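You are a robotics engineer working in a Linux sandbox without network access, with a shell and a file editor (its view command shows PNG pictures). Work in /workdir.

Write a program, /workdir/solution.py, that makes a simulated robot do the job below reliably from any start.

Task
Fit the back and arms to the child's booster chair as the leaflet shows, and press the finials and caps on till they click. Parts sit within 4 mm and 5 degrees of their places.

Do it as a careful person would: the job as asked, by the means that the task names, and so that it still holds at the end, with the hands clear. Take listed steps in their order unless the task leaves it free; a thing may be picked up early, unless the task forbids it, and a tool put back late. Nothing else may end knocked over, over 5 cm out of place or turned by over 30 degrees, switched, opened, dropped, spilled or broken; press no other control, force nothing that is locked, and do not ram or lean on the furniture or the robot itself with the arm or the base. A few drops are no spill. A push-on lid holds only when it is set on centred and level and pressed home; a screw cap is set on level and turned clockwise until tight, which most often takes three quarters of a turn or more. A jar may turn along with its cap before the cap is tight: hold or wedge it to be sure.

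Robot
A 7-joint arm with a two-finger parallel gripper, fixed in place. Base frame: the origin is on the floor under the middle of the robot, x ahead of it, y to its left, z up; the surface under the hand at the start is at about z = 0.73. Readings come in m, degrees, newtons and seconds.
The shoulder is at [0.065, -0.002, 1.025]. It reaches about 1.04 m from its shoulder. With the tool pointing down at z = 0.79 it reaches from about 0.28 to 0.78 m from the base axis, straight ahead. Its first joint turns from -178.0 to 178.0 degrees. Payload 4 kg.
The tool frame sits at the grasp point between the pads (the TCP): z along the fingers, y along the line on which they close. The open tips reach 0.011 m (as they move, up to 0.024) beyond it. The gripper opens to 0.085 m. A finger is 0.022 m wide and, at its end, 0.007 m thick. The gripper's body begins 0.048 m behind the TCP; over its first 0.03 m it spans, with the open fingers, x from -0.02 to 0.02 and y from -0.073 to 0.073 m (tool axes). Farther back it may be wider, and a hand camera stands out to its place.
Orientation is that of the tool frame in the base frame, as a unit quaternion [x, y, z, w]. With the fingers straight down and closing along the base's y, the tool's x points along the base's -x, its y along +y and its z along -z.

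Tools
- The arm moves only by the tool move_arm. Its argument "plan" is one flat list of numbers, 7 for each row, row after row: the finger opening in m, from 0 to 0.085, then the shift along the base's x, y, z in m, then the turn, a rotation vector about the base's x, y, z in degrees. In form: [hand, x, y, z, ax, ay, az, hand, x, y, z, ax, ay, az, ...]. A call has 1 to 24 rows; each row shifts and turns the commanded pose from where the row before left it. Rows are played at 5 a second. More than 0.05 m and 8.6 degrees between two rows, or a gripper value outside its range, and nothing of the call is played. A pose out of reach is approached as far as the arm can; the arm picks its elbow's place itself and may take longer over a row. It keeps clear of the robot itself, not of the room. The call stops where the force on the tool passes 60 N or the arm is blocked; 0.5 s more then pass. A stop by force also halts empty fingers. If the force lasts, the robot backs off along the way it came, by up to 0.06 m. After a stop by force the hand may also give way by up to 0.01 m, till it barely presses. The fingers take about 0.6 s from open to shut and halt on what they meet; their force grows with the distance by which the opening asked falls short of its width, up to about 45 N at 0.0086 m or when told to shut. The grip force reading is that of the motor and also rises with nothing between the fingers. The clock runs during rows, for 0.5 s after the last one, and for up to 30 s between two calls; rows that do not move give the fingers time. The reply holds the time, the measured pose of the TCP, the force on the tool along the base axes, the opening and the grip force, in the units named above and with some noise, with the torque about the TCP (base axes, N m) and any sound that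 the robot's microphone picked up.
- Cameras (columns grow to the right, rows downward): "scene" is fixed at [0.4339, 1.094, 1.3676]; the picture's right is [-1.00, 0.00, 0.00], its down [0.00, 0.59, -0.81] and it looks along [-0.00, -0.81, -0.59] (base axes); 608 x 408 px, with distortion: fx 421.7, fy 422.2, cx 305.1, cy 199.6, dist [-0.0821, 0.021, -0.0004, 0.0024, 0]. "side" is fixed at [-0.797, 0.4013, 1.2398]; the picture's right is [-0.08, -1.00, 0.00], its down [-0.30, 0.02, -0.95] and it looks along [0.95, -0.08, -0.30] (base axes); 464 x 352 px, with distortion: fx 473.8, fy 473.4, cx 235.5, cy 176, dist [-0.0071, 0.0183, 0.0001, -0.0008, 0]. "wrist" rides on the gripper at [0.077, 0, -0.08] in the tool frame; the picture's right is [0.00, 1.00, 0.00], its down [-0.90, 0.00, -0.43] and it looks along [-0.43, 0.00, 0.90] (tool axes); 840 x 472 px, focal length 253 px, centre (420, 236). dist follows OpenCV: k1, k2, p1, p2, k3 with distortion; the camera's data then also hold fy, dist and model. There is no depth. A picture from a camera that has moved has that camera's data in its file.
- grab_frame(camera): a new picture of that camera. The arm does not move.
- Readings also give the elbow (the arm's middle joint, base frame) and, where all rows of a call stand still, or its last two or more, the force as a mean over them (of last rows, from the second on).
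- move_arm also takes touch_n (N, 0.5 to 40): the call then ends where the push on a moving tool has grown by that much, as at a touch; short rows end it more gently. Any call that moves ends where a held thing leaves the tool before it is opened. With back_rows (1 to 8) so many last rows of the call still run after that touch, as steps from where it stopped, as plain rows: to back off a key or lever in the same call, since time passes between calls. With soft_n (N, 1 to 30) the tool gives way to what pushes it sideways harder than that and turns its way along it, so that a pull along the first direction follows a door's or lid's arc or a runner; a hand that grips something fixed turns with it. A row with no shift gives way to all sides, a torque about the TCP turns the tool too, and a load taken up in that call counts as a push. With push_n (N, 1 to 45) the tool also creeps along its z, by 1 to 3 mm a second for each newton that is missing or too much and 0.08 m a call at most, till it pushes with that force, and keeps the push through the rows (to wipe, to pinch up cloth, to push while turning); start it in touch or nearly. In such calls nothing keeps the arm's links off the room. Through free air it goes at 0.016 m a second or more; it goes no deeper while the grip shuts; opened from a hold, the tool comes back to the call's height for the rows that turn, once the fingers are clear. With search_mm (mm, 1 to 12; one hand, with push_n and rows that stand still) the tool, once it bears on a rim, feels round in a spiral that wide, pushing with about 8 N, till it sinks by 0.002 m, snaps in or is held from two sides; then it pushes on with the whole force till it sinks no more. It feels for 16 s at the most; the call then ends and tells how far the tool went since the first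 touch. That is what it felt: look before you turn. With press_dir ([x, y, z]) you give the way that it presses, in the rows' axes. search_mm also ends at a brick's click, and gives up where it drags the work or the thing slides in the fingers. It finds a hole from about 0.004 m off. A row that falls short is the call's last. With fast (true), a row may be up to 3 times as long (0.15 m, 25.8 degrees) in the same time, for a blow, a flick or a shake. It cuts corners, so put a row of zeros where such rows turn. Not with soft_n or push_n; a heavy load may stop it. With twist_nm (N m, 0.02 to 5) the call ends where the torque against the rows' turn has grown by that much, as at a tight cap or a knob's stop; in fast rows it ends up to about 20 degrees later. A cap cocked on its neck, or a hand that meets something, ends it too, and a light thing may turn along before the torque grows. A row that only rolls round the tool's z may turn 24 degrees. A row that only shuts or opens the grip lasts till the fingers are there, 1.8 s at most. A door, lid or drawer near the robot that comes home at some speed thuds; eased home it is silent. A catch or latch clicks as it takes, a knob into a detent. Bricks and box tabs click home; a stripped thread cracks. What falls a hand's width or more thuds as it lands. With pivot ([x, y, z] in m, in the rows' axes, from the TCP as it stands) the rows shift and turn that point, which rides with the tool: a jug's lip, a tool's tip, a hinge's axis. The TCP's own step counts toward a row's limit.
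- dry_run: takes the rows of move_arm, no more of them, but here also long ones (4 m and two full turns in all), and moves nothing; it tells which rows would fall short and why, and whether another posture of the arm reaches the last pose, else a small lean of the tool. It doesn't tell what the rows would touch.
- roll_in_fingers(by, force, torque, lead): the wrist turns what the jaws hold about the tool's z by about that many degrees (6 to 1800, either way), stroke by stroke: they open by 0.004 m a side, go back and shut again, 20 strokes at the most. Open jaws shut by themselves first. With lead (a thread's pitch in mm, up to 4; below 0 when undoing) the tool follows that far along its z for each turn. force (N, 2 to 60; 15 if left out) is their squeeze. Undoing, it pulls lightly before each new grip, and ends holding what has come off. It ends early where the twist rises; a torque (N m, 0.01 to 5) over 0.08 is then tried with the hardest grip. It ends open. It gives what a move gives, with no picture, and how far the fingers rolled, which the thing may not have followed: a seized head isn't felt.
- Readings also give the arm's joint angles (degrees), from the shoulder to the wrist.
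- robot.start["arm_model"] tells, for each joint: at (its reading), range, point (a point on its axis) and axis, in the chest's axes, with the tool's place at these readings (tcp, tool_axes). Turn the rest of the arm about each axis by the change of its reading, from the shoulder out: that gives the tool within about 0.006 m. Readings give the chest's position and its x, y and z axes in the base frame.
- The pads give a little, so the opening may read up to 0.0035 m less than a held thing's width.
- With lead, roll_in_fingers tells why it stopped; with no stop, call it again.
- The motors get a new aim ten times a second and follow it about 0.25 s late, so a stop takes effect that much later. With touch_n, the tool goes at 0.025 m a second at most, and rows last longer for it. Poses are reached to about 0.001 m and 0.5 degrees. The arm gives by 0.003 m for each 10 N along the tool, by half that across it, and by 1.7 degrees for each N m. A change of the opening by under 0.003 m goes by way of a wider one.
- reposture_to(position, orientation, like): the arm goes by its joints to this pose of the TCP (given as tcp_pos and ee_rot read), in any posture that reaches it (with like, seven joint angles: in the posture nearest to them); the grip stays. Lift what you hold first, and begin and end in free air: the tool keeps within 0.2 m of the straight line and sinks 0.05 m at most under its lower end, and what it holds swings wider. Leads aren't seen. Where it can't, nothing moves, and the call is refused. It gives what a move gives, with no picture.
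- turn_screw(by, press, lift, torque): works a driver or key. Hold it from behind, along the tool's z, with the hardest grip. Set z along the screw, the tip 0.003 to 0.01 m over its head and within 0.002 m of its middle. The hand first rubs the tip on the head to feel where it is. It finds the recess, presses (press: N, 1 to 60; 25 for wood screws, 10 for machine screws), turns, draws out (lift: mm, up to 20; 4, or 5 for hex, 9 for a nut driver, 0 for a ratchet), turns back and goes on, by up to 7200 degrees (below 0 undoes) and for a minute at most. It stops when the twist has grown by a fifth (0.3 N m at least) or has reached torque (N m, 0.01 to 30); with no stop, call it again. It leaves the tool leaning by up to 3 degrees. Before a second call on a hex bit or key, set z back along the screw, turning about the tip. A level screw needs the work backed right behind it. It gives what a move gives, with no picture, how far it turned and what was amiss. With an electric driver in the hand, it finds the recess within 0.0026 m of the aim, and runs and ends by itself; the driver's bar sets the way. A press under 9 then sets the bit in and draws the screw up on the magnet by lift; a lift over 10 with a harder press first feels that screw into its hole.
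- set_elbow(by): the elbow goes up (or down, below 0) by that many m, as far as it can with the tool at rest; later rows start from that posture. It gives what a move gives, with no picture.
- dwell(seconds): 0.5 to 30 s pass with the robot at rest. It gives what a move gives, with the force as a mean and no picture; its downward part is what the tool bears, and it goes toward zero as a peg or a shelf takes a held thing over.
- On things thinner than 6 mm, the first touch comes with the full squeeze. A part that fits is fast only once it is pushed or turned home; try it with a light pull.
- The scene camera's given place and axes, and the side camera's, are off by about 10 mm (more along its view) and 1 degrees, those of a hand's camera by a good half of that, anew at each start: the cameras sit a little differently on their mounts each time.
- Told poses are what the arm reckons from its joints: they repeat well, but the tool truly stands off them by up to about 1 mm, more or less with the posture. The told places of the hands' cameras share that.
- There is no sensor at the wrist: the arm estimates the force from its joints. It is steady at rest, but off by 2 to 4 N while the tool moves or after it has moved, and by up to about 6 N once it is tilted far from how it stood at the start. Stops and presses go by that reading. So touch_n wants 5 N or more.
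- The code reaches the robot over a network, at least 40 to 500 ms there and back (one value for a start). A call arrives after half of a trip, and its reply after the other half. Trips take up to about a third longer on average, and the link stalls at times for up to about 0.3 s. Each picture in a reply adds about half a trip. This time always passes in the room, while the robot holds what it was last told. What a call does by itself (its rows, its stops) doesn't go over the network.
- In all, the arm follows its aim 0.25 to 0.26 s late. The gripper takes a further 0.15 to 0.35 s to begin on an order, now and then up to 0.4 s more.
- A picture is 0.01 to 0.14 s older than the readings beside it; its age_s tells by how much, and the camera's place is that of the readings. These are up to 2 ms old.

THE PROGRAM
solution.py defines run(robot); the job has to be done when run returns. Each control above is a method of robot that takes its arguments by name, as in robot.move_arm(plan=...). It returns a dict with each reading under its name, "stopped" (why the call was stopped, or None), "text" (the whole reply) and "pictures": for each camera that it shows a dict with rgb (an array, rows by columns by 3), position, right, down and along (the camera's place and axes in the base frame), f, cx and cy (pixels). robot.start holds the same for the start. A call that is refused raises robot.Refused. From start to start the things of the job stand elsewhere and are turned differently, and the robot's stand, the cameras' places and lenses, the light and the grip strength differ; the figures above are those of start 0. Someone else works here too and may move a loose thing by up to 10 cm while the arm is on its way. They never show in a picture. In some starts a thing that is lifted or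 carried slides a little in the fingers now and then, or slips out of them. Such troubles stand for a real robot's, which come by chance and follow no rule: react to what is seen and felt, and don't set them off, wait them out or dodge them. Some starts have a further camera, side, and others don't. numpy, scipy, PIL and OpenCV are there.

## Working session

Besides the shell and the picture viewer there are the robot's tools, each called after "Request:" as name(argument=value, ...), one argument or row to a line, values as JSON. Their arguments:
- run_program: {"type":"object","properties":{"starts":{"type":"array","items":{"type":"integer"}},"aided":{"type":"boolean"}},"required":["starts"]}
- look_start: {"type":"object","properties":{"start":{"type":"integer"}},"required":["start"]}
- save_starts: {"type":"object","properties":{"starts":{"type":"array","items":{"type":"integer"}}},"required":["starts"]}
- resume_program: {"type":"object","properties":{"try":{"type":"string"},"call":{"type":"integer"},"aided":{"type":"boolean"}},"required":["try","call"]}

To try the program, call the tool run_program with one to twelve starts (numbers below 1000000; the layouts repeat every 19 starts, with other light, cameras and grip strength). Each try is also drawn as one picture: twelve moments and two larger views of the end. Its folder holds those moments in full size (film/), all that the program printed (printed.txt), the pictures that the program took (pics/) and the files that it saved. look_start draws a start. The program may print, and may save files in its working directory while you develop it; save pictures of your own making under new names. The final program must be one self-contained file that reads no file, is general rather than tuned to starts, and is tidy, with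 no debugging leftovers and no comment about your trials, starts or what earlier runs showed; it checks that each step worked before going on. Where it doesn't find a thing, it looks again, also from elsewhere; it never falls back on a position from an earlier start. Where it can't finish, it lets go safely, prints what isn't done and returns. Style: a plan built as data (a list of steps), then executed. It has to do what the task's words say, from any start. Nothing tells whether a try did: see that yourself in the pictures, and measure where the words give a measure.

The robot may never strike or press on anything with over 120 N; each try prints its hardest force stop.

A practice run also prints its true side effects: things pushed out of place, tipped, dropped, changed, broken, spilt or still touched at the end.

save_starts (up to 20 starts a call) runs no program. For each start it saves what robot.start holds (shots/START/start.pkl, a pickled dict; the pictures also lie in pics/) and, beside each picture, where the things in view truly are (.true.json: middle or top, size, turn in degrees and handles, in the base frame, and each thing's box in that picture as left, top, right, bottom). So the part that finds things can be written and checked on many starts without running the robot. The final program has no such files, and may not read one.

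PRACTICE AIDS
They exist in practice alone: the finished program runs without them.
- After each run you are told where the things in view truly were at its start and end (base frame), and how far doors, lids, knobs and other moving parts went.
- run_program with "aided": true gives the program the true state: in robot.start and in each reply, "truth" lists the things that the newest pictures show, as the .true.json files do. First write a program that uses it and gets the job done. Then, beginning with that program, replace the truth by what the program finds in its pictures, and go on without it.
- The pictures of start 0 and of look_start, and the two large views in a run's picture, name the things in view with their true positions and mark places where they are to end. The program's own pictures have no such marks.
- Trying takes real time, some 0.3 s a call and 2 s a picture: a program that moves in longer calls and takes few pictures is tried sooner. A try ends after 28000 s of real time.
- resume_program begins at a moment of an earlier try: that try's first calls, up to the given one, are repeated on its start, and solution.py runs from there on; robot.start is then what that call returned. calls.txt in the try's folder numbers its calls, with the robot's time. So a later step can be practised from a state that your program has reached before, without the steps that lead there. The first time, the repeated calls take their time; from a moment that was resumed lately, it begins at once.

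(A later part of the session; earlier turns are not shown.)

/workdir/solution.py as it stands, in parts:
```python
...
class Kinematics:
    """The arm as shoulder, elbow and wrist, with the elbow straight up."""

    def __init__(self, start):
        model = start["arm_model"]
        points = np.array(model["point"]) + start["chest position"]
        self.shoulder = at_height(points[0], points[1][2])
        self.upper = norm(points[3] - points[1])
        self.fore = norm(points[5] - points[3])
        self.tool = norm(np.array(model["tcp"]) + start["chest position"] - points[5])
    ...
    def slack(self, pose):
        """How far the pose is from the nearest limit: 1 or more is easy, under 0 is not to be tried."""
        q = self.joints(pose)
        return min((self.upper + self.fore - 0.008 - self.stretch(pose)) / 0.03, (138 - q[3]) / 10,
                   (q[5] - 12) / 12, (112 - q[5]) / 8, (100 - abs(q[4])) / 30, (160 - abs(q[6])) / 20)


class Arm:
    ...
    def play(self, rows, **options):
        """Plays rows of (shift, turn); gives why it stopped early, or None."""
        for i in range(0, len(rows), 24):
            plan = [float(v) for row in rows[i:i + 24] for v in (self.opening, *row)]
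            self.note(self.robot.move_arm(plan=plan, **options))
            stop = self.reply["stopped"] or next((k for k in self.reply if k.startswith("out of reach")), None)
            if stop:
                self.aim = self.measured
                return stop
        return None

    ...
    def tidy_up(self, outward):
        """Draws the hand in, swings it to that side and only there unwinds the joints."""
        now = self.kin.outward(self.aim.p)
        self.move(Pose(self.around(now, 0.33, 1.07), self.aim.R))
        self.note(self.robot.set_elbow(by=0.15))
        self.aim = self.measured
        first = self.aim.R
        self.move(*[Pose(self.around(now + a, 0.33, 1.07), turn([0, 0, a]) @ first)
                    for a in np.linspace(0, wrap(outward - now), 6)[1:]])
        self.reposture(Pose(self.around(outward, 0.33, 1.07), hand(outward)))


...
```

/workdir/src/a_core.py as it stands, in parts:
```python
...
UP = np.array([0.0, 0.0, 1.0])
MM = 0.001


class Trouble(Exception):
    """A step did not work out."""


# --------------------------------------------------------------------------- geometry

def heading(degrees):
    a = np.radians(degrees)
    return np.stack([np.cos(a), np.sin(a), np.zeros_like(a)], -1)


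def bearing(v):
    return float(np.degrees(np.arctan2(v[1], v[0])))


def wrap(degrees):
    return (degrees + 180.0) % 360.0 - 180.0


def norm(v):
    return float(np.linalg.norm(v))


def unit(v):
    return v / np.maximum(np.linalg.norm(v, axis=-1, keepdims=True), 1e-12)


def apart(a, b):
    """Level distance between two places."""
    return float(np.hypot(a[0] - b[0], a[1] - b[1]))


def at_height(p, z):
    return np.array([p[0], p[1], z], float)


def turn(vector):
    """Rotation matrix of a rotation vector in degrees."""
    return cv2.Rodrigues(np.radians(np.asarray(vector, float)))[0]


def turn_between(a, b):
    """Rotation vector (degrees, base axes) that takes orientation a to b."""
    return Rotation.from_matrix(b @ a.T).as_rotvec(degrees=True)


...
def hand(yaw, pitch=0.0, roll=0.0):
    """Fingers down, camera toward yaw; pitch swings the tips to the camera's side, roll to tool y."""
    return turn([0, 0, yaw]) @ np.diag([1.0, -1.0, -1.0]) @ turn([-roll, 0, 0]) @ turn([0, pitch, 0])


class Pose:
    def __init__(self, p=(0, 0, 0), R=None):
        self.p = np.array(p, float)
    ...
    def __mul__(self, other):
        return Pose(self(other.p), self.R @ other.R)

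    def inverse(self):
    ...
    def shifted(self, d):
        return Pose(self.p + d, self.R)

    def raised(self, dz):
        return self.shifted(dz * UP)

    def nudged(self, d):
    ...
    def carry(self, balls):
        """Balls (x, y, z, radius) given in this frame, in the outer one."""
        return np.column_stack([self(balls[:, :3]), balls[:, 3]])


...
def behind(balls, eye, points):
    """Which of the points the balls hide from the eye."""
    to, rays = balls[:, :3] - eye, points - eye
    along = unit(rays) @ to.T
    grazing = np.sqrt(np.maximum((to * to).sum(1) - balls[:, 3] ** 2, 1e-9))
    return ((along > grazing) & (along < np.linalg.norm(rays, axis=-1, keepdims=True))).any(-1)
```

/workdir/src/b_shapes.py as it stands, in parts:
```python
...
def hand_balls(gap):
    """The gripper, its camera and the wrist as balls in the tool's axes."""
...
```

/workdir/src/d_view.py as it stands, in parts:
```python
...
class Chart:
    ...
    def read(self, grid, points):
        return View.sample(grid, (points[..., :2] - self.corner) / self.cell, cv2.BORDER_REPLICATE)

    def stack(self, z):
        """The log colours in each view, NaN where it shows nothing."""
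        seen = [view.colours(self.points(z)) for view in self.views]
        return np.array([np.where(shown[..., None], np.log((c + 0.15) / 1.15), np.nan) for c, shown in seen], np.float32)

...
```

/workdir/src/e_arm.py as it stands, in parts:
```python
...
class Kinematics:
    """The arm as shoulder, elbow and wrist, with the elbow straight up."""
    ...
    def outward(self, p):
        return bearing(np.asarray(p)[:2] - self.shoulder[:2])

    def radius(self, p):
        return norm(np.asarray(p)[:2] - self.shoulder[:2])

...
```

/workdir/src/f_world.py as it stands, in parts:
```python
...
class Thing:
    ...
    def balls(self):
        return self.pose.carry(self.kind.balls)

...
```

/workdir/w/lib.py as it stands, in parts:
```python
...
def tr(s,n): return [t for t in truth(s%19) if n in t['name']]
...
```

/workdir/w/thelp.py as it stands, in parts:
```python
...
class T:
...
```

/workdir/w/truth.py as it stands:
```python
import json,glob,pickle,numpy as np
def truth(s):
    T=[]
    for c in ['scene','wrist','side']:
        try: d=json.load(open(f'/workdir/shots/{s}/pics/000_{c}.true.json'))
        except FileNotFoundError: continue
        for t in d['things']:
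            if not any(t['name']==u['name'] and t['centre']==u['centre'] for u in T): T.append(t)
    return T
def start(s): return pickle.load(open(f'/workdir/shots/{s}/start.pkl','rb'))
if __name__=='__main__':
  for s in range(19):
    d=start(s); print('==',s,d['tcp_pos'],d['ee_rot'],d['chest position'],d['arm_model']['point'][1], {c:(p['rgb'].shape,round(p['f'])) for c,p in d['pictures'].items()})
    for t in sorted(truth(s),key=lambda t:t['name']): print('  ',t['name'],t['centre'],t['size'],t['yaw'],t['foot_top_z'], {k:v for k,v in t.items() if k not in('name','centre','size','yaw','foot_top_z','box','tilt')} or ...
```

```bash
cd /workdir; cat w/lib.py w/t.py w/thelp.py w/t1.py w/survey.py; ls w runs shots | head -120
```

```text
import sys,glob,pickle,json,os,time
sys.path.insert(0,'/workdir/w')
from mont import mont
from truth import truth,start
SRC=sorted(glob.glob('/workdir/src/*.py'))
for _f in SRC: exec(compile(open(_f).read(),_f,'exec'))
def mkview(l,mount=np.zeros(6)):
    v=View(l['pic'],mount,Pose(l['p'],l['R']),l['gap']); v.rgb=l['pic']['rgb']; v.name=l['name']; v.gap=l['gap']; return v
def load(f): return pickle.load(open(f,'rb'))
def survey(s,mount=np.zeros(6)):
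    D=load(sorted(glob.glob(f'/workdir/runs/0[01][08]_start{s}/log.pkl'))[-1])
    return {l['name']:mkview(l,mount) for l in D['log']},D['start']
SV=[12,13,7,8,9,11,14,15,16,2,5,17]
def tr(s,n): return [t for t in truth(s%19) if n in t['name']]
def draw(view,items,k=3,pad=20,box=None,size=None,mask=True):
    """items: (kind,pose)"""
    E=[]
    for kind,pose in items:
        P,n,t=kind.edges(pose.local(view.pose.p)); E.append(view.pixels(pose(P)))
    E=np.vstack(E); H,W=view.rgb.shape[:2]
    if box is None:
        I=E[(E[:,0]>0)&(E[:,0]<W)&(E[:,1]>0)&(E[:,1]<H)]
        if not len(I): I=np.array([[0,0],[W,H]])
        box=(max(int(I[:,0].min()-pad),0),max(int(I[:,1].min()-pad),0),min(int(I[:,0].max()+pad),W),min(int(I[:,1].max()+pad),H))
    if size: k=min(size[0]/(box[2]-box[0]),size[1]/(box[3]-box[1]))
    im=view.rgb[box[1]:box[3],box[0]:box[2],::-1].copy()
    if mask: im[view.free[box[1]:box[3],box[0]:box[2]]<0.5,0]|=64
    im=cv2.resize(im,None,fx=k,fy=k,interpolation=cv2.INTER_CUBIC)
    for p in (E-box[:2]+0.5)*k-0.5:
        if abs(p).max()<1e4: cv2.circle(im,(int(p[0]*16),int(p[1]*16)),14,(0,255,0),-1,cv2.LINE_AA,4)
    return im
from lib import *
ims=[]
for s in SV:
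    t0=time.time()
    V,st=survey(s); K=Kinematics(st); W=World(); vs=[V[k] for k in 'BCDGA']
    c=tr(s,'seat')[0]['centre']
    ok=W.find_seat(Chart(vs[:1],c,0.2,0.005)); ok2=W.calibrate(vs)
    off=W.seat.pose.p-c; off[2]=0
    out=[f"{s} {ok} {ok2} {wrap(W.seat.pose.yaw-tr(s,'seat')[0]['yaw']):.1f}"]
    ch=Chart(vs,W.seat.pose.p,0.52,0.004)
    ok=W.find_rack(ch); out.append(f"rack {ok} {max(min(apart(p.pose.p-off,t['centre']) for t in tr(s,p.kind.name)) for p in W.pegs)*1000:.1f} {W.fit_rack(vs,.003):.2f}")
    W.ground=Ground(vs,W.things,K.shoulder)
    for kind,n,tn in ((RAIL,1,'rail'),(ARMREST,2,'chair armrest'),(FINIAL,2,'finial'),(CAP,2,' cap')):
        for i in range(n):
            p=W.find_loose(kind,ch)
            if p is None: out.append(kind.name+' MISSING'+str(W.dbg)+str([t['centre'] for t in tr(s,tn)])); continue
            W.things.append(Thing(kind,p)); t=min(tr(s,tn),key=lambda t:apart(p.p,t['centre']))
            out.append(f"{kind.name[:3]} {apart(p.p-off,t['centre'])*1000:.1f}"+(f"/{wrap(p.yaw-t['yaw']-90):.0f}" if kind is ARMREST else '')+(str(W.debug) if i==n-1 else ''))
    W.ground=G=Ground(vs,W.things,K.shoulder)
    print(*[o for i,o in enumerate(out) if i==0 or 'MISS' in o],f"{time.time()-t0:.1f}s")
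    im=np.clip(np.exp(G.chart.layer(TABLE))*1.15*np.array([180,135,85])-20,0,255).astype(np.uint8)[...,::-1].copy()
    for g,col in ((G.edge,(0,255,0)),(G.wall,(0,0,255)),(G.clutter,(255,0,0))):
        cv2.drawContours(im,cv2.findContours((g<0).astype(np.uint8),cv2.RETR_LIST,cv2.CHAIN_APPROX_NONE)[0],-1,col,1)
    for t in W.things:
        if t.kind is CAP: cv2.circle(im,tuple(((t.pose.p[:2]-G.chart.corner)/G.chart.cell).astype(int).tolist()),7,(255,255,0),1)
    ims.append(im[::-1])
mont(ims,'a.png',4,1.15)
import pickle
class T:
    def __init__(s,robot):
        s.robot=robot; s.arm=Arm(robot); s.K=s.arm.kin; s.log=[]
        s.truth=robot.start.get('truth',[])
    def things(s,n): return [t for t in s.truth if n in t['name']]
    def look(s,name,cam='wrist'):
        r=s.robot.grab_frame(camera=cam); a=s.arm
        s.log.append(dict(name=name,pic=r['pictures'][cam],p=a.measured.p,R=a.measured.R,gap=a.gap,truth=r.get('truth')))
        pickle.dump(dict(log=s.log,start=s.robot.start),open('log.pkl','wb'))
        return r.get('truth',[])
    def say(s,w,ref=None):
        a=s.arm; p=a.measured.p-(0 if ref is None else ref)
        ex=[l for l in a.reply['text'].splitlines() if not l.startswith(('time','tcp','ee_','force','wrist_t','finger','joint','elbow','chest','mean'))]
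        print(w,np.round(p*1000,1),'F',np.round(a.force,1),'gap',round(a.gap*1000,1),[e[:110] for e in ex])
def run(robot):
    t=T(robot); arm=t.arm; K=t.K
    se=t.things('seat')[0]; S=Pose.flat(at_height(se['centre'],0.776),se['yaw']); az=K.outward(S.p)
    arm.tidy_up(az)
    P=Pose(arm.around(az,0.60,0.95),hand(az-60)); arm.move(P,rest=1)
    B=np.column_stack([heading(az),heading(az+90),UP]); cmd=np.zeros(3); out=[]
    def go(name,*steps,rest=0):
        nonlocal cmd
        arm.play([np.r_[B@np.array(s)/1000,0,0,0] for s in steps]+[np.zeros(6)]*rest); cmd=cmd+np.sum(steps,0)
        e=(arm.measured.p-P.p)@B*1000-cmd; r=turn_between(P.R,arm.measured.R)@B
        print(name,np.round(cmd,1),'err',np.round(e,2),'rot',np.round(r,2))
    for ax in (1,0):
        for sg in (1,1,1,1,-1,-1,-1,-1,-1): go('step',np.eye(3)[ax]*0.5*sg)
    go('wait',(0,0,0),rest=5)
    for d in [(0,0,10),(0,0,-10),(0,0,10),(0,0,-10),(0,8,0),(0,-8,0),(8,0,0),(-8,0,0)]: go('big',d)
    for k in range(3):
        go('loop',(3,3,6),(0,0,0),(-1.5,-1.5,-3),(-1.5,-1.5,-3))
        go('  off',(3.5,3.5,6),(0,0,0),(-1.5,-1.5,-3),(-1.5,-1.5,-3))
    for a in (1,-1):
        go('kick',(8*a,8*a,8*a))
        v=np.array([1,1,1.])
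        go('degauss',3*v,-5.2*v,3.8*v,-2.7*v,1.8*v,-1.1*v,0.4*v)
    cam=np.array(robot.start['pictures']['scene']['position'])
    a2=K.outward(cam)
    for yaw,g in ((0,0.085),(90,0.085),(90,0.02),(180,0.02)):
        arm.opening=g; arm.move(Pose(arm.around(a2,0.56,1.12),hand(yaw)),rest=2); t.look(f'h{yaw}','scene'); t.look(f'w{yaw}')
    print(arm.reply['text'])
import pickle
def run(robot):
    arm=Arm(robot); K=arm.kin; log=[]
    def snap(name):
        P=arm.picture(); log.append(dict(name=name,pic=P,p=arm.measured.p,R=arm.measured.R,gap=arm.gap))
        if name=='A': print(arm.reply['time'],arm.reply['joint angles'])
    T=robot.start['truth']
    seat=[t for t in T if 'seat' in t['name']][0]; S=np.array(seat['centre']); az=K.outward(S); sy=seat['yaw']
    def polar(r,a,z): return at_height(K.shoulder+r*heading(a),z)
    arm.tidy_up(az); arm.opening=0.085; arm.move(Pose(polar(0.40,az,1.06),hand(az,10)),rest=1); snap('A')
    arm.opening=0.0
    arm.move(Pose(polar(0.50,az+22,1.08),hand(az+22,20)),rest=1); snap('C')
    arm.move(Pose(polar(0.52,az-22,1.08),hand(az-22,20)),rest=1); snap('B')
    R=min(K.radius(S),0.64)
    arm.move(Pose(polar(R-0.03,az,1.02),hand(az-90,0)),rest=1); snap('D')
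    R=min(K.radius(S),0.67)
    arm.move(Pose(polar(R,az,0.89),hand(az-90,0)),rest=1); snap('E')
    arm.move(Pose(polar(R-0.03,az,0.89),hand(az,20)),rest=1); snap('F')
    arm.opening=0.085
    arm.move(Pose(polar(R,az,0.89),hand(az+90,0)),rest=1); snap('G')
    arm.move(Pose(polar(R,az,0.89),hand(az+155,0)),rest=1); snap('H')
    pickle.dump(dict(log=log,start=robot.start),open('log.pkl','wb'))
runs:
002_start7
003_start0
004_start0
005_start5
006_start5
007_start5
008_start12
008_start17
008_start5
009_start12
009_start13
010_start11
010_start12
010_start13
010_start14
010_start15
010_start16
010_start2
010_start7
010_start8
010_start9
011_start9
012_start9
013_start9
014_start9

shots:
0
1
10
11
12
13
14
15
16
17
18
2
3
4
5
6
7
8
9

w:
a.png
b.png
ba0.py
base0.py
cam.py
d0.npy
hm.py
lib.py
m_scene_0.png
m_scene_18.png
m_scene_9.png
m_wrist_0.png
m_wrist_12.png
m_wrist_18.png
m_wrist_6.png
mont.py
mounts.pkl
reach.py
shapefit.py
survey.py
t.py
t1.py
t2.py
thelp.py
truth.py
```

View /workdir/start0/pics/000_scene.png

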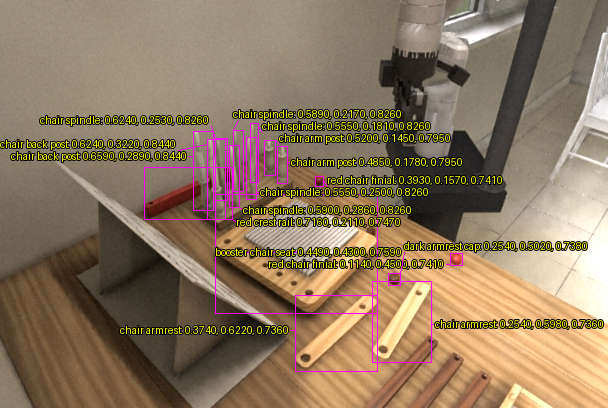

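```bash
cd /workdir/w; cat truth.py mont.py; python3 -c "
from lib import *
for t in truth(0): print(t)
st=start(0); K=Kinematics(st); print(K.shoulder,K.upper,K.fore,K.tool); print(st.keys()); print(st['text'][:1500])
for s in range(19):
    K=Kinematics(start(s)); S=tr(s,'seat')[0]
    def f(t): return '%.2f@%d'%(K.radius(t['centre']),wrap(K.outward(t['centre'])-az))
    az=K.outward(S['centre'])
    print(s,'sh',np.round(K.shoulder,2),'az %d r %.2f back %d'%(az,K.radius(S['centre']),wrap(S['yaw']+90-az)),'| rack',[f(t)+'/%d'%wrap(t['yaw']-K.outward(t['centre'])) for t in tr(s,'rack')],'rail',[f(t)+'/%d'%wrap(t['yaw']-K.outward(t['centre'])) for t in tr(s,'rail')],'arm',[f(t)+'/%d'%wrap(t['yaw']+90-K.outward(t['centre'])) for t in tr(s,'chair armrest')],'kn',[f(t) for t in tr(s,'finial')+tr(s,' cap')])
"; cat ../runs/014_start9/calls.txt | head -20; cat ../runs/014_start9/printed.txt | tail -20
```

```text
import json,glob,pickle,numpy as np
def truth(s):
    T=[]
    for c in ['scene','wrist','side']:
        try: d=json.load(open(f'/workdir/shots/{s}/pics/000_{c}.true.json'))
        except FileNotFoundError: continue
        for t in d['things']:
            if not any(t['name']==u['name'] and t['centre']==u['centre'] for u in T): T.append(t)
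    return T
def start(s): return pickle.load(open(f'/workdir/shots/{s}/start.pkl','rb'))
if __name__=='__main__':
  for s in range(19):
    d=start(s); print('==',s,d['tcp_pos'],d['ee_rot'],d['chest position'],d['arm_model']['point'][1], {c:(p['rgb'].shape,round(p['f'])) for c,p in d['pictures'].items()})
    for t in sorted(truth(s),key=lambda t:t['name']): print('  ',t['name'],t['centre'],t['size'],t['yaw'],t['foot_top_z'], {k:v for k,v in t.items() if k not in('name','centre','size','yaw','foot_top_z','box','tilt')} or '')
import cv2,numpy as np,sys
def mont(files,out,cols=2,scale=1.0,crop=None):
    ims=[cv2.imread(f) if isinstance(f,str) else f for f in files]
    if crop: ims=[i[crop[1]:crop[3],crop[0]:crop[2]] for i in ims]
    ims=[cv2.resize(i,None,fx=scale,fy=scale,interpolation=cv2.INTER_CUBIC if scale>1 else cv2.INTER_AREA) for i in ims]
    h=max(i.shape[0] for i in ims); w=max(i.shape[1] for i in ims)
    ims=[np.pad(i,((0,h-i.shape[0]),(0,w-i.shape[1]),(0,0))) for i in ims]
    while len(ims)%cols: ims.append(ims[0]*0)
    cv2.imwrite(out,np.vstack([np.hstack(ims[i:i+cols]) for i in range(0,len(ims),cols)]))
{'name': 'booster chair seat', 'centre': [0.449, 0.43, 0.759], 'size': [0.26, 0.23, 0.058], 'yaw': -40.0, 'tilt': 0, 'foot_top_z': [0.73, 0.788], 'box': [215, 194, 377, 313]}
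{'name': 'chair back post', 'centre': [0.659, 0.289, 0.844], 'size': [0.023, 0.023, 0.217], 'yaw': -44.0, 'tilt': 0, 'foot_top_z': [0.735, 0.952], 'box': [193, 131, 213, 210]}
{'name': 'chair back post', 'centre': [0.624, 0.322, 0.844], 'size': [0.023, 0.023, 0.217], 'yaw': -44.0, 'tilt': 0, 'foot_top_z': [0.735, 0.952], 'box': [207, 139, 225, 219]}
{'name': 'chair arm post', 'centre': [0.52, 0.145, 0.795], 'size': [0.023, 0.023, 0.12], 'yaw': -44.0, 'tilt': 0, 'foot_top_z': [0.735, 0.855], 'box': [264, 140, 275, 175]}
{'name': 'chair arm post', 'centre': [0.485, 0.178, 0.795], 'size': [0.023, 0.023, 0.12], 'yaw': -44.0, 'tilt': 0, 'foot_top_z': [0.735, 0.855], 'box': [277, 146, 287, 183]}
{'name': 'chair spindle', 'centre': [0.624, 0.253, 0.826], 'size': [0.014, 0.014, 0.183], 'yaw': -44.0, 'tilt': 0, 'foot_top_z': [0.735, 0.918], 'box': [215, 138, 227, 200]}
{'name': 'chair spindle', 'centre': [0.59, 0.286, 0.826], 'size': [0.014, 0.014, 0.183], 'yaw': -44.0, 'tilt': 0, 'foot_top_z': [0.735, 0.918], 'box': [229, 145, 239, 207]}
{'name': 'chair spindle', 'centre': [0.589, 0.217, 0.826], 'size': [0.014, 0.014, 0.183], 'yaw': -44.0, 'tilt': 0, 'foot_top_z': [0.735, 0.918], 'box': [233, 130, 243, 191]}
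{'name': 'chair spindle', 'centre': [0.555, 0.25, 0.826], 'size': [0.014, 0.014, 0.183], 'yaw': -44.0, 'tilt': 0, 'foot_top_z': [0.735, 0.918], 'box': [246, 137, 256, 199]}
{'name': 'chair spindle', 'centre': [0.555, 0.181, 0.826], 'size': [0.014, 0.014, 0.183], 'yaw': -44.0, 'tilt': 0, 'foot_top_z': [0.735, 0.918], 'box': [250, 123, 258, 182]}
{'name': 'chair armrest', 'centre': [0.374, 0.622, 0.736], 'size': [0.03, 0.196, 0.012], 'yaw': -45.0, 'tilt': 0, 'foot_top_z': [0.73, 0.742], 'box': [295, 295, 377, 371]}
{'name': 'chair armrest', 'centre': [0.254, 0.598, 0.736], 'size': [0.03, 0.196, 0.012], 'yaw': -35.0, 'tilt': 0, 'foot_top_z': [0.73, 0.742], 'box': [372, 281, 431, 362]}
{'name': 'red crest rail', 'centre': [0.716, 0.211, 0.747], 'size': [0.25, 0.02, 0.034], 'yaw': -137.0, 'tilt': 0, 'foot_top_z': [0.73, 0.764], 'box': [144, 167, 232, 219]}
{'name': 'red chair finial', 'centre': [0.393, 0.157, 0.741], 'size': [0.023, 0.023, 0.021], 'yaw': 110.0, 'tilt': 0, 'foot_top_z': [0.73, 0.751], 'box': [315, 176, 323, 186]}
{'name': 'red chair finial', 'centre': [0.114, 0.45, 0.741], 'size': [0.023, 0.023, 0.021], 'yaw': 40.0, 'tilt': 0, 'foot_top_z': [0.73, 0.751], 'box': [450, 253, 462, 265]}
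{'name': 'dark armrest cap', 'centre': [0.254, 0.502, 0.738], 'size': [0.021, 0.021, 0.017], 'yaw': 113.0, 'tilt': 0, 'foot_top_z': [0.73, 0.747], 'box': [388, 273, 400, 285]}
[0.0599 0.     1.0248] 0.42076318755328396 0.31447317850653017 0.3095000646203488
dict_keys(['stopped', 'text', 'time', 'tcp_pos', 'ee_rot', 'force', 'wrist_torque', 'finger_gap', 'finger_force', 'joint angles', 'elbow', 'chest position', 'chest axes', 'pictures', 'arm_model'])
time: 0.0
tcp_pos: [0.2505, 0.3849, 1.0097]
ee_rot: [0.0, 1.0, -0.001, 0.0]
force: [0.0, 0.0, 0.0]
wrist_torque: [0.0, 0.0, 0.0]
finger_gap: 0.0852
finger_force: 0.1
joint angles: [63.3, 18.5, -0.3, 91.0, 0.1, 70.6, 116.4]
elbow: [0.1251, 0.1171, 1.424]
chest position: [-0.0001, 0.0, 1.0248]
chest axes: [[1.0, 0.0, 0.0], [0.0, 1.0, 0.0], [0.0, 0.0, 1.0]]
0 sh [0.06 0.   1.02] az 47 r 0.58 back 2 | rack [] rail ['0.69@-30/-154'] arm ['0.70@15/-18', '0.63@24/-17'] kn ['0.37@-22', '0.45@35', '0.54@21']
1 sh [0.06 0.   1.02] az 54 r 0.57 back -100 | rack [] rail ['0.57@-31/23'] arm ['0.76@16/-29', '0.63@28/40'] kn ['0.35@0', '0.44@17', '0.38@5']
2 sh [0.06 0.   1.02] az 59 r 0.56 back -14 | rack [] rail ['0.61@-31/30'] arm ['0.76@9/-31', '0.78@15/-32'] kn ['0.59@17', '0.35@-7', '0.74@0']
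3 sh [0.06 0.   1.02] az 43 r 0.59 back 0 | rack [] rail ['0.71@-25/38'] arm ['0.55@26/77', '0.74@18/3'] kn ['0.42@6', '0.43@-8', '0.41@20']
4 sh [0.06 0.   1.02] az 49 r 0.54 back -4 | rack [] rail ['0.65@-28/17'] arm ['0.70@-5/-88', '0.71@16/-50'] kn ['0.40@14', '0.57@17', '0.37@6']
5 sh [0.06 0.   1.02] az 56 r 0.71 back -90 | rack [] rail ['0.73@-24/-175'] arm ['0.68@26/84', '0.81@16/-44'] kn ['0.50@7', '0.45@-15', '0.52@14']
6 sh [ 0.06 -0.    1.02] az 51 r 0.66 back -98 | rack [] rail ['0.65@-29/-156'] arm ['0.86@11/-15', '0.78@18/-21'] kn ['0.45@0', '0.54@27', '0.51@21']
7 sh [ 0.06 -0.    1.02] az 8 r 0.66 back -9 | rack [] rail ['0.64@-30/16'] arm ['0.77@12/-12', '0.73@20/-22'] kn ['0.49@0', '0.53@21', '0.44@-14']
8 sh [0.06 0.   1.02] az 54 r 0.54 back -9 | rack [] rail ['0.60@-31/9'] arm ['0.72@-6/-105', '0.80@14/-26'] kn ['0.55@28', '0.39@17', '0.56@19']
9 sh [0.06 0.   1.02] az 48 r 0.53 back -1 | rack [] rail ['0.69@-29/22'] arm ['0.70@14/-27', '0.63@25/-30'] kn ['0.46@34', '0.71@-7', '0.51@24']
10 sh [0.06 0.   1.02] az 52 r 0.57 back -5 | rack [] rail ['0.57@-33/-153'] arm ['0.68@14/-19', '0.58@30/117'] kn ['0.41@18', '0.76@7', '0.51@21']
11 sh [0.06 0.   1.02] az 61 r 0.53 back -16 | rack [] rail ['0.73@-13/-73'] arm ['0.74@8/-22', '0.75@15/-29'] kn ['0.59@20', '0.69@2', '0.38@9']
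12 sh [ 0.06 -0.    1.02] az 48 r 0.56 back -79 | rack [] rail ['0.68@-26/-162'] arm ['0.78@-8/-72', '0.74@15/177'] kn ['0.53@27', '0.47@23', '0.38@-10']
13 sh [ 0.06 -0.    1.02] az 43 r 0.66 back 93 | rack [] rail ['0.72@-28/36'] arm ['0.75@13/168', '0.74@20/-9'] kn ['0.54@-35', '0.42@7', '0.67@-14']
14 sh [0.06 0.   1.02] az 49 r 0.53 back -3 | rack [] rail ['0.60@-33/-150'] arm ['0.61@21/153', '0.76@10/-103'] kn ['0.39@-26', '0.44@30', '0.43@-39']
15 sh [0.06 0.   1.02] az 53 r 0.68 back -102 | rack [] rail ['0.63@-31/24'] arm ['0.85@12/-20', '0.66@21/148'] kn ['0.63@16', '0.49@0', '0.41@-13']
16 sh [0.06 0.   1.02] az 39 r 0.58 back 3 | rack [] rail ['0.66@-28/-148'] arm ['0.84@16/-12', '0.79@3/-100'] kn ['0.56@25', '0.42@4', '0.44@-18']
17 sh [0.06 0.   1.02] az 8 r 0.63 back -89 | rack [] rail ['0.57@-31/25'] arm ['0.62@17/-31', '0.74@19/142'] kn ['0.63@29', '0.41@1', '0.35@9']
18 sh [0.06 0.   1.02] az 57 r 0.59 back -11 | rack [] rail ['0.61@-30/15'] arm ['0.80@9/-121', '0.65@20/156'] kn ['0.45@15', '0.39@-12', '0.40@-23']
1 1.0 s move_arm
2 3.5 s set_elbow
3 5.3 s move_arm
4 14.0 s reposture_to
5 16.4 s move_arm
6 17.4 s move_arm
7 18.2 s move_arm
8 19.0 s move_arm
9 19.9 s move_arm
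10 20.7 s move_arm
11 21.6 s move_arm
12 22.5 s move_arm
13 23.3 s move_arm
14 24.2 s move_arm
15 25.1 s move_arm
16 25.9 s move_arm
17 26.8 s move_arm
18 27.6 s move_arm
19 28.5 s move_arm
20 29.3 s move_arm
  off [0.5 0.5 0. ] err [0.51 0.   0.3 ] rot [0.12 0.23 0.22]
loop [0.5 0.5 0. ] err [ 0.37  0.01 -0.1 ] rot [0.12 0.23 0.22]
  off [1. 1. 0.] err [0.12 0.13 0.2 ] rot [0.12 0.23 0.22]
kick [9. 9. 8.] err [ 0.31  0.67 -0.1 ] rot [-0.04  0.25  0.22]
degauss [9. 9. 8.] err [0.66 0.58 0.3 ] rot [0.12 0.23 0.22]
kick [ 1.  1. -0.] err [0.46 0.04 1.  ] rot [0.12 0.23 0.22]
degauss [ 1.  1. -0.] err [0.13 0.42 0.8 ] rot [0.12 0.23 0.22]
time: 70.1
tcp_pos: [-0.2544, 0.464, 1.1191]
ee_rot: [0.002, 1.0, 0.001, 0.0]
force: [-1.5, 1.9, 2.2]
mean force: [-1.49, 1.88, 2.43]
wrist_torque: [-0.23, -0.2, 0.06]
finger_gap: 0.02
finger_force: 0.1
joint angles: [105.0, 49.5, -75.7, 39.1, 53.0, 112.6, 33.4]
elbow: [-0.012, 0.3081, 1.3032]
joints allow a turn about the tool's z of: [170.0, -140.0]
chest position: [-0.0, 0.0001, 1.0248]
chest axes: [[1.0, 0.0, 0.0], [0.0, 1.0, 0.0], [0.0, 0.0, 1.0]]
```

```bash
cd /workdir; cp -r src w/src_old1
python3 - <<'E'
import re
p='src/a_core.py'; s=open(p).read()
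s=s.replace('''MM = 0.001
''','''DOWN = np.diag([1.0, -1.0, -1.0])
MM = 0.001
''')
s=s.replace('''    return float(np.degrees(np.arctan2(v[1], v[0])))
''','''    return np.degrees(np.arctan2(v[..., 1], v[..., 0]))
''')
s=s.replace('''    return float(np.linalg.norm(v))


def unit(v):
    return v / np.maximum(np.linalg.norm(v, axis=-1, keepdims=True), 1e-12)
''','''    return np.linalg.norm(v, axis=-1)


def dot(a, b):
    return (a * b).sum(-1)


def unit(v):
    return v / np.maximum(norm(v), 1e-12)[..., None]
''')
s=s.replace('''    return float(np.hypot(a[0] - b[0], a[1] - b[1]))
''','''    return norm(a[..., :2] - b[..., :2])
''')
s=s.replace('''    return turn([0, 0, yaw]) @ np.diag([1.0, -1.0, -1.0]) @ turn([-roll, 0, 0]) @ turn([0, pitch, 0])


class Pose:
''','''    angles = np.stack(np.broadcast_arrays(yaw, -roll, -pitch), -1)
    return Rotation.from_euler("ZXY", angles, degrees=True).as_matrix() @ DOWN


class Pose:
    """A place with an orientation, or an array of them."""

''')
s=s.replace('''        return Pose(self(other.p), self.R @ other.R)
''','''        return Pose((self.R @ other.p[..., None])[..., 0] + self.p, self.R @ other.R)

    def __getitem__(self, index):
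        return Pose(self.p[index], self.R[index])
''')
s=s.replace('''        return self.shifted(dz * UP)
''','''        return self.shifted(np.multiply.outer(dz, UP))
''')
s=s.replace('''        return np.column_stack([self(balls[:, :3]), balls[:, 3]])
''','''        centres = balls[:, :3] @ self.R.swapaxes(-1, -2) + self.p[..., None, :]
        return np.concatenate([centres, np.broadcast_to(balls[:, 3:], centres.shape[:-1] + (1,))], -1)


def gather(poses):
    return Pose([pose.p for pose in poses], [pose.R for pose in poses])
''')
s=s.replace('''    grazing = np.sqrt(np.maximum((to * to).sum(1) - balls[:, 3] ** 2, 1e-9))
    return ((along > grazing) & (along < np.linalg.norm(rays, axis=-1, keepdims=True))).any(-1)
''','''    grazing = np.sqrt(np.maximum(dot(to, to) - balls[:, 3] ** 2, 1e-9))
    return ((along > grazing) & (along < norm(rays)[..., None])).any(-1)
''')
s=s.replace('''    """A step did not work out."""
''','''    """A step did not work out."""


class Slipped(Trouble):
    """The part is no longer between the fingers."""
''')
open(p,'w').write(s)
E
cat > src/e_arm.py <<'E'
# --------------------------------------------------------------------------- the arm

class Kinematics:
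    """The arm as shoulder, elbow and wrist, with the elbow straight up."""

    def __init__(self, start):
        model = start["arm_model"]
        points = np.array(model["point"]) + start["chest position"]
        self.shoulder = at_height(points[0], points[1][2])
        self.upper = norm(points[3] - points[1])
        self.fore = norm(points[5] - points[3])
        self.tool = norm(np.array(model["tcp"]) + start["chest position"] - points[5])

    def outward(self, p):
        return bearing(p - self.shoulder)

    def polar(self, pose):
        """A tool pose as bearing and radius from the shoulder, height, yaw from that bearing, pitch and roll."""
        yaw, roll, pitch = Rotation.from_matrix(pose.R @ DOWN).as_euler("ZXY", degrees=True)
        out = self.outward(pose.p)
        return np.array([out, apart(pose.p, self.shoulder), pose.p[2], wrap(yaw - out), -pitch, -roll])

    def pose(self, polar):
        out, radius, z, yaw, pitch, roll = np.array(polar, float).T
        place = at_height(self.shoulder, 0) + radius[..., None] * heading(out)
        return Pose(place, hand(out + yaw, pitch, roll)).raised(z)

    def wrist(self, pose):
        return pose.p - self.tool * pose.R[..., 2] - self.shoulder

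    def joints(self, pose):
        z, w, a, b = pose.R[..., 2], self.wrist(pose), self.upper, self.fore
        bend = np.arccos(np.clip((dot(w, w) - a * a - b * b) / (2 * a * b), -1, 1))
        lift = np.arctan2(norm(w[..., :2]), w[..., 2]) - np.arctan2(b * np.sin(bend), a + b * np.cos(bend))
        out, left, slope = heading(bearing(w)), heading(bearing(w) + 90), (lift + bend)[..., None]
        along, under = np.sin(slope) * out + np.cos(slope) * UP, np.cos(slope) * out - np.sin(slope) * UP
        swivel = np.arctan2(-dot(z, left), dot(z, under))
        hinge = np.cos(swivel)[..., None] * left + np.sin(swivel)[..., None] * under
        spin = np.arctan2(dot(pose.R[..., 0], hinge), -dot(pose.R[..., 1], hinge))
        tilt = np.arccos(np.clip(dot(z, along), -1, 1))
        return np.array([bearing(w), *np.degrees([lift, 0 * lift, bend, swivel, tilt, spin])])

    def slack(self, pose):
        """How far the pose is from the nearest limit: 1 or more is easy, under 0 is not to be tried."""
        q, spare = self.joints(pose), self.upper + self.fore - 0.008 - norm(self.wrist(pose))
        return np.min([spare / 0.03, (138 - q[3]) / 10, (q[5] - 12) / 12, (112 - q[5]) / 8,
                       (100 - abs(q[4])) / 30, (160 - abs(q[6])) / 20], axis=0)


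class Arm:
    """Straight moves of the tool, with the commanded pose (aim) kept in step with the robot's."""

    def __init__(self, robot):
        self.robot, self.kin, self.reply = robot, Kinematics(robot.start), robot.start
        self.aim, self.opening, self.clicks = self.pose, min(self.gap, 0.085), 0

    @property
    def pose(self):
        return Pose(self.reply["tcp_pos"], Rotation.from_quat(self.reply["ee_rot"]).as_matrix())

    @property
    def force(self):
        return np.array(self.reply.get("mean force", self.reply["force"]), float)

    @property
    def gap(self):
        return self.reply["finger_gap"]

    def play(self, rows, **options):
        """Plays rows of (shift, turn); gives why it stopped early, or None."""
        for i in range(0, len(rows), 24):
            plan = [float(v) for row in rows[i:i + 24] for v in (self.opening, *row)]
            self.reply = self.robot.move_arm(plan=plan, **options)
            self.clicks += "click" in self.reply["text"]
            stop = self.reply["stopped"] or next((key for key in self.reply if key.startswith("out of reach")), None)
            if stop:
                self.aim = self.pose
                if "left the tool" in stop:
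                    raise Slipped("the part slipped out of the fingers")
                return stop
        return None

    def rows_through(self, poses, step, swing):
        rows = []
        for pose in poses:
            shift, rotation = pose.p - self.aim.p, turn_between(self.aim.R, pose.R)
            count = int(max(1, np.ceil(norm(shift) / step), np.ceil(norm(rotation) / swing)))
            rows += [np.r_[shift, rotation] / count] * count
            self.aim = pose
        return rows

    def move(self, *poses, step=0.049):
        stop = self.play(self.rows_through(poses, step, 8.5))
        if stop:
            raise Trouble(f"a move ended early ({stop})")

    def feel(self, *poses, newtons=8.0, step=0.004):
        """Moves slowly through the poses; True if it touched something on the way."""
        return self.play(self.rows_through(poses, step, 2.0), touch_n=newtons) is not None

    def grip(self, opening):
        self.opening = float(np.clip(opening, 0.0, 0.085))
        self.play([np.zeros(6)])

    def picture(self, camera="wrist"):
        return self.robot.grab_frame(camera=camera)["pictures"][camera]

    def raise_elbow(self):
        """Brings the elbow back up if it has wandered to one side."""
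        left = heading(bearing(self.kin.wrist(self.pose)) + 90)
        if abs((self.reply["elbow"] - self.kin.shoulder) @ left) > 0.08:
            self.reply = self.robot.set_elbow(by=0.15)
            self.aim = self.pose

    def face(self, outward):
        """Draws the hand in, swings it to that side and only there unwinds the joints."""
        now = self.kin.polar(self.aim)
        self.move(self.kin.pose([now[0], 0.33, 1.07, *now[3:]]))
        self.raise_elbow()
        self.move(*self.kin.pose([[now[0] + a, 0.33, 1.07, *now[3:]] for a in np.linspace(0, wrap(outward - now[0]), 6)]))
        pose = self.kin.pose([outward, 0.33, 1.07, 0, 0, 0])
        self.reply = self.robot.reposture_to(position=pose.p.tolist(), like=self.kin.joints(pose).tolist(),
                                             orientation=Rotation.from_matrix(pose.R).as_quat().tolist())
        self.aim = self.pose if self.reply["stopped"] else pose


E
cd w; python3 -c "
from lib import *
K=Kinematics(start(0)); P=K.pose([[30,.6,.9,40,20,5],[10,.7,.8,-40,-10,0]]); print(K.polar(P[0]),K.polar(P[1]),K.joints(P).T.round(1),K.slack(P),K.slack(P[0]),len(hand_balls(.03)))
print(np.abs(hand(30,20,10)-turn([0,0,30])@DOWN@turn([-10,0,0])@turn([0,20,0])).max()); print([p.p for p in P])
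for k in (BACK_POST,SPINDLE,ARMREST,RAIL,SEAT,RACK,CAP): print(k.name,len(k.balls))
"; grep -h -i -E "sound|heard|thud|click" ../runs/*/printed.txt | head -5; cat ../runs/012_start9/printed.txt | cut -c1-200 | head -60
```

```text
[30.   0.6  0.9 40.  20.   5. ] [ 10.    0.7   0.8 -40.  -10.   -0. ] [[ 24.5  35.6   0.   88.6 -17.1  39.3  58.1]
 [  7.3  83.8   0.    0.   -6.2 104.1 -38.4]] [ 2.27795074 -0.63462751] 2.2779507440842246 97
1.1102230246251565e-16
[array([0.57951524, 0.3       , 0.9       ]), array([0.74926543, 0.12155372, 0.8       ])]
back post 37
spindle 31
armrest 54
crest rail 28
seat 30
rack 40
cap 3
grip [ 0.3 -0.1  0.3] F [ 0.1 -0.5  2.5] gap 14.8 []
Traceback (most recent call last):
  File "solution.py", line 377, in run
    carry(posts[0],S([0.108,0.092,0]),0.155,ax+90,S.yaw+90,0.036,(2.5,0))
    ~~~~~^^^^^^^^^^^^^^^^^^^^^^^^^^^^^^^^^^^^^^^^^^^^^^^^^^^^^^^^^^^^^^^^
  File "solution.py", line 364, in carry
    arm.move(Pose(at_height(p,top),hand(yaw1)),Pose(at_height(h,top),hand(yaw2)))
    ~~~~~~~~^^^^^^^^^^^^^^^^^^^^^^^^^^^^^^^^^^^^^^^^^^^^^^^^^^^^^^^^^^^^^^^^^^^^^
  File "solution.py", line 190, in move
    raise Trouble(f"the move ended early ({stop})")
<run_path>.Trouble: the move ended early (out of reach, approached as far as the arm can)
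```

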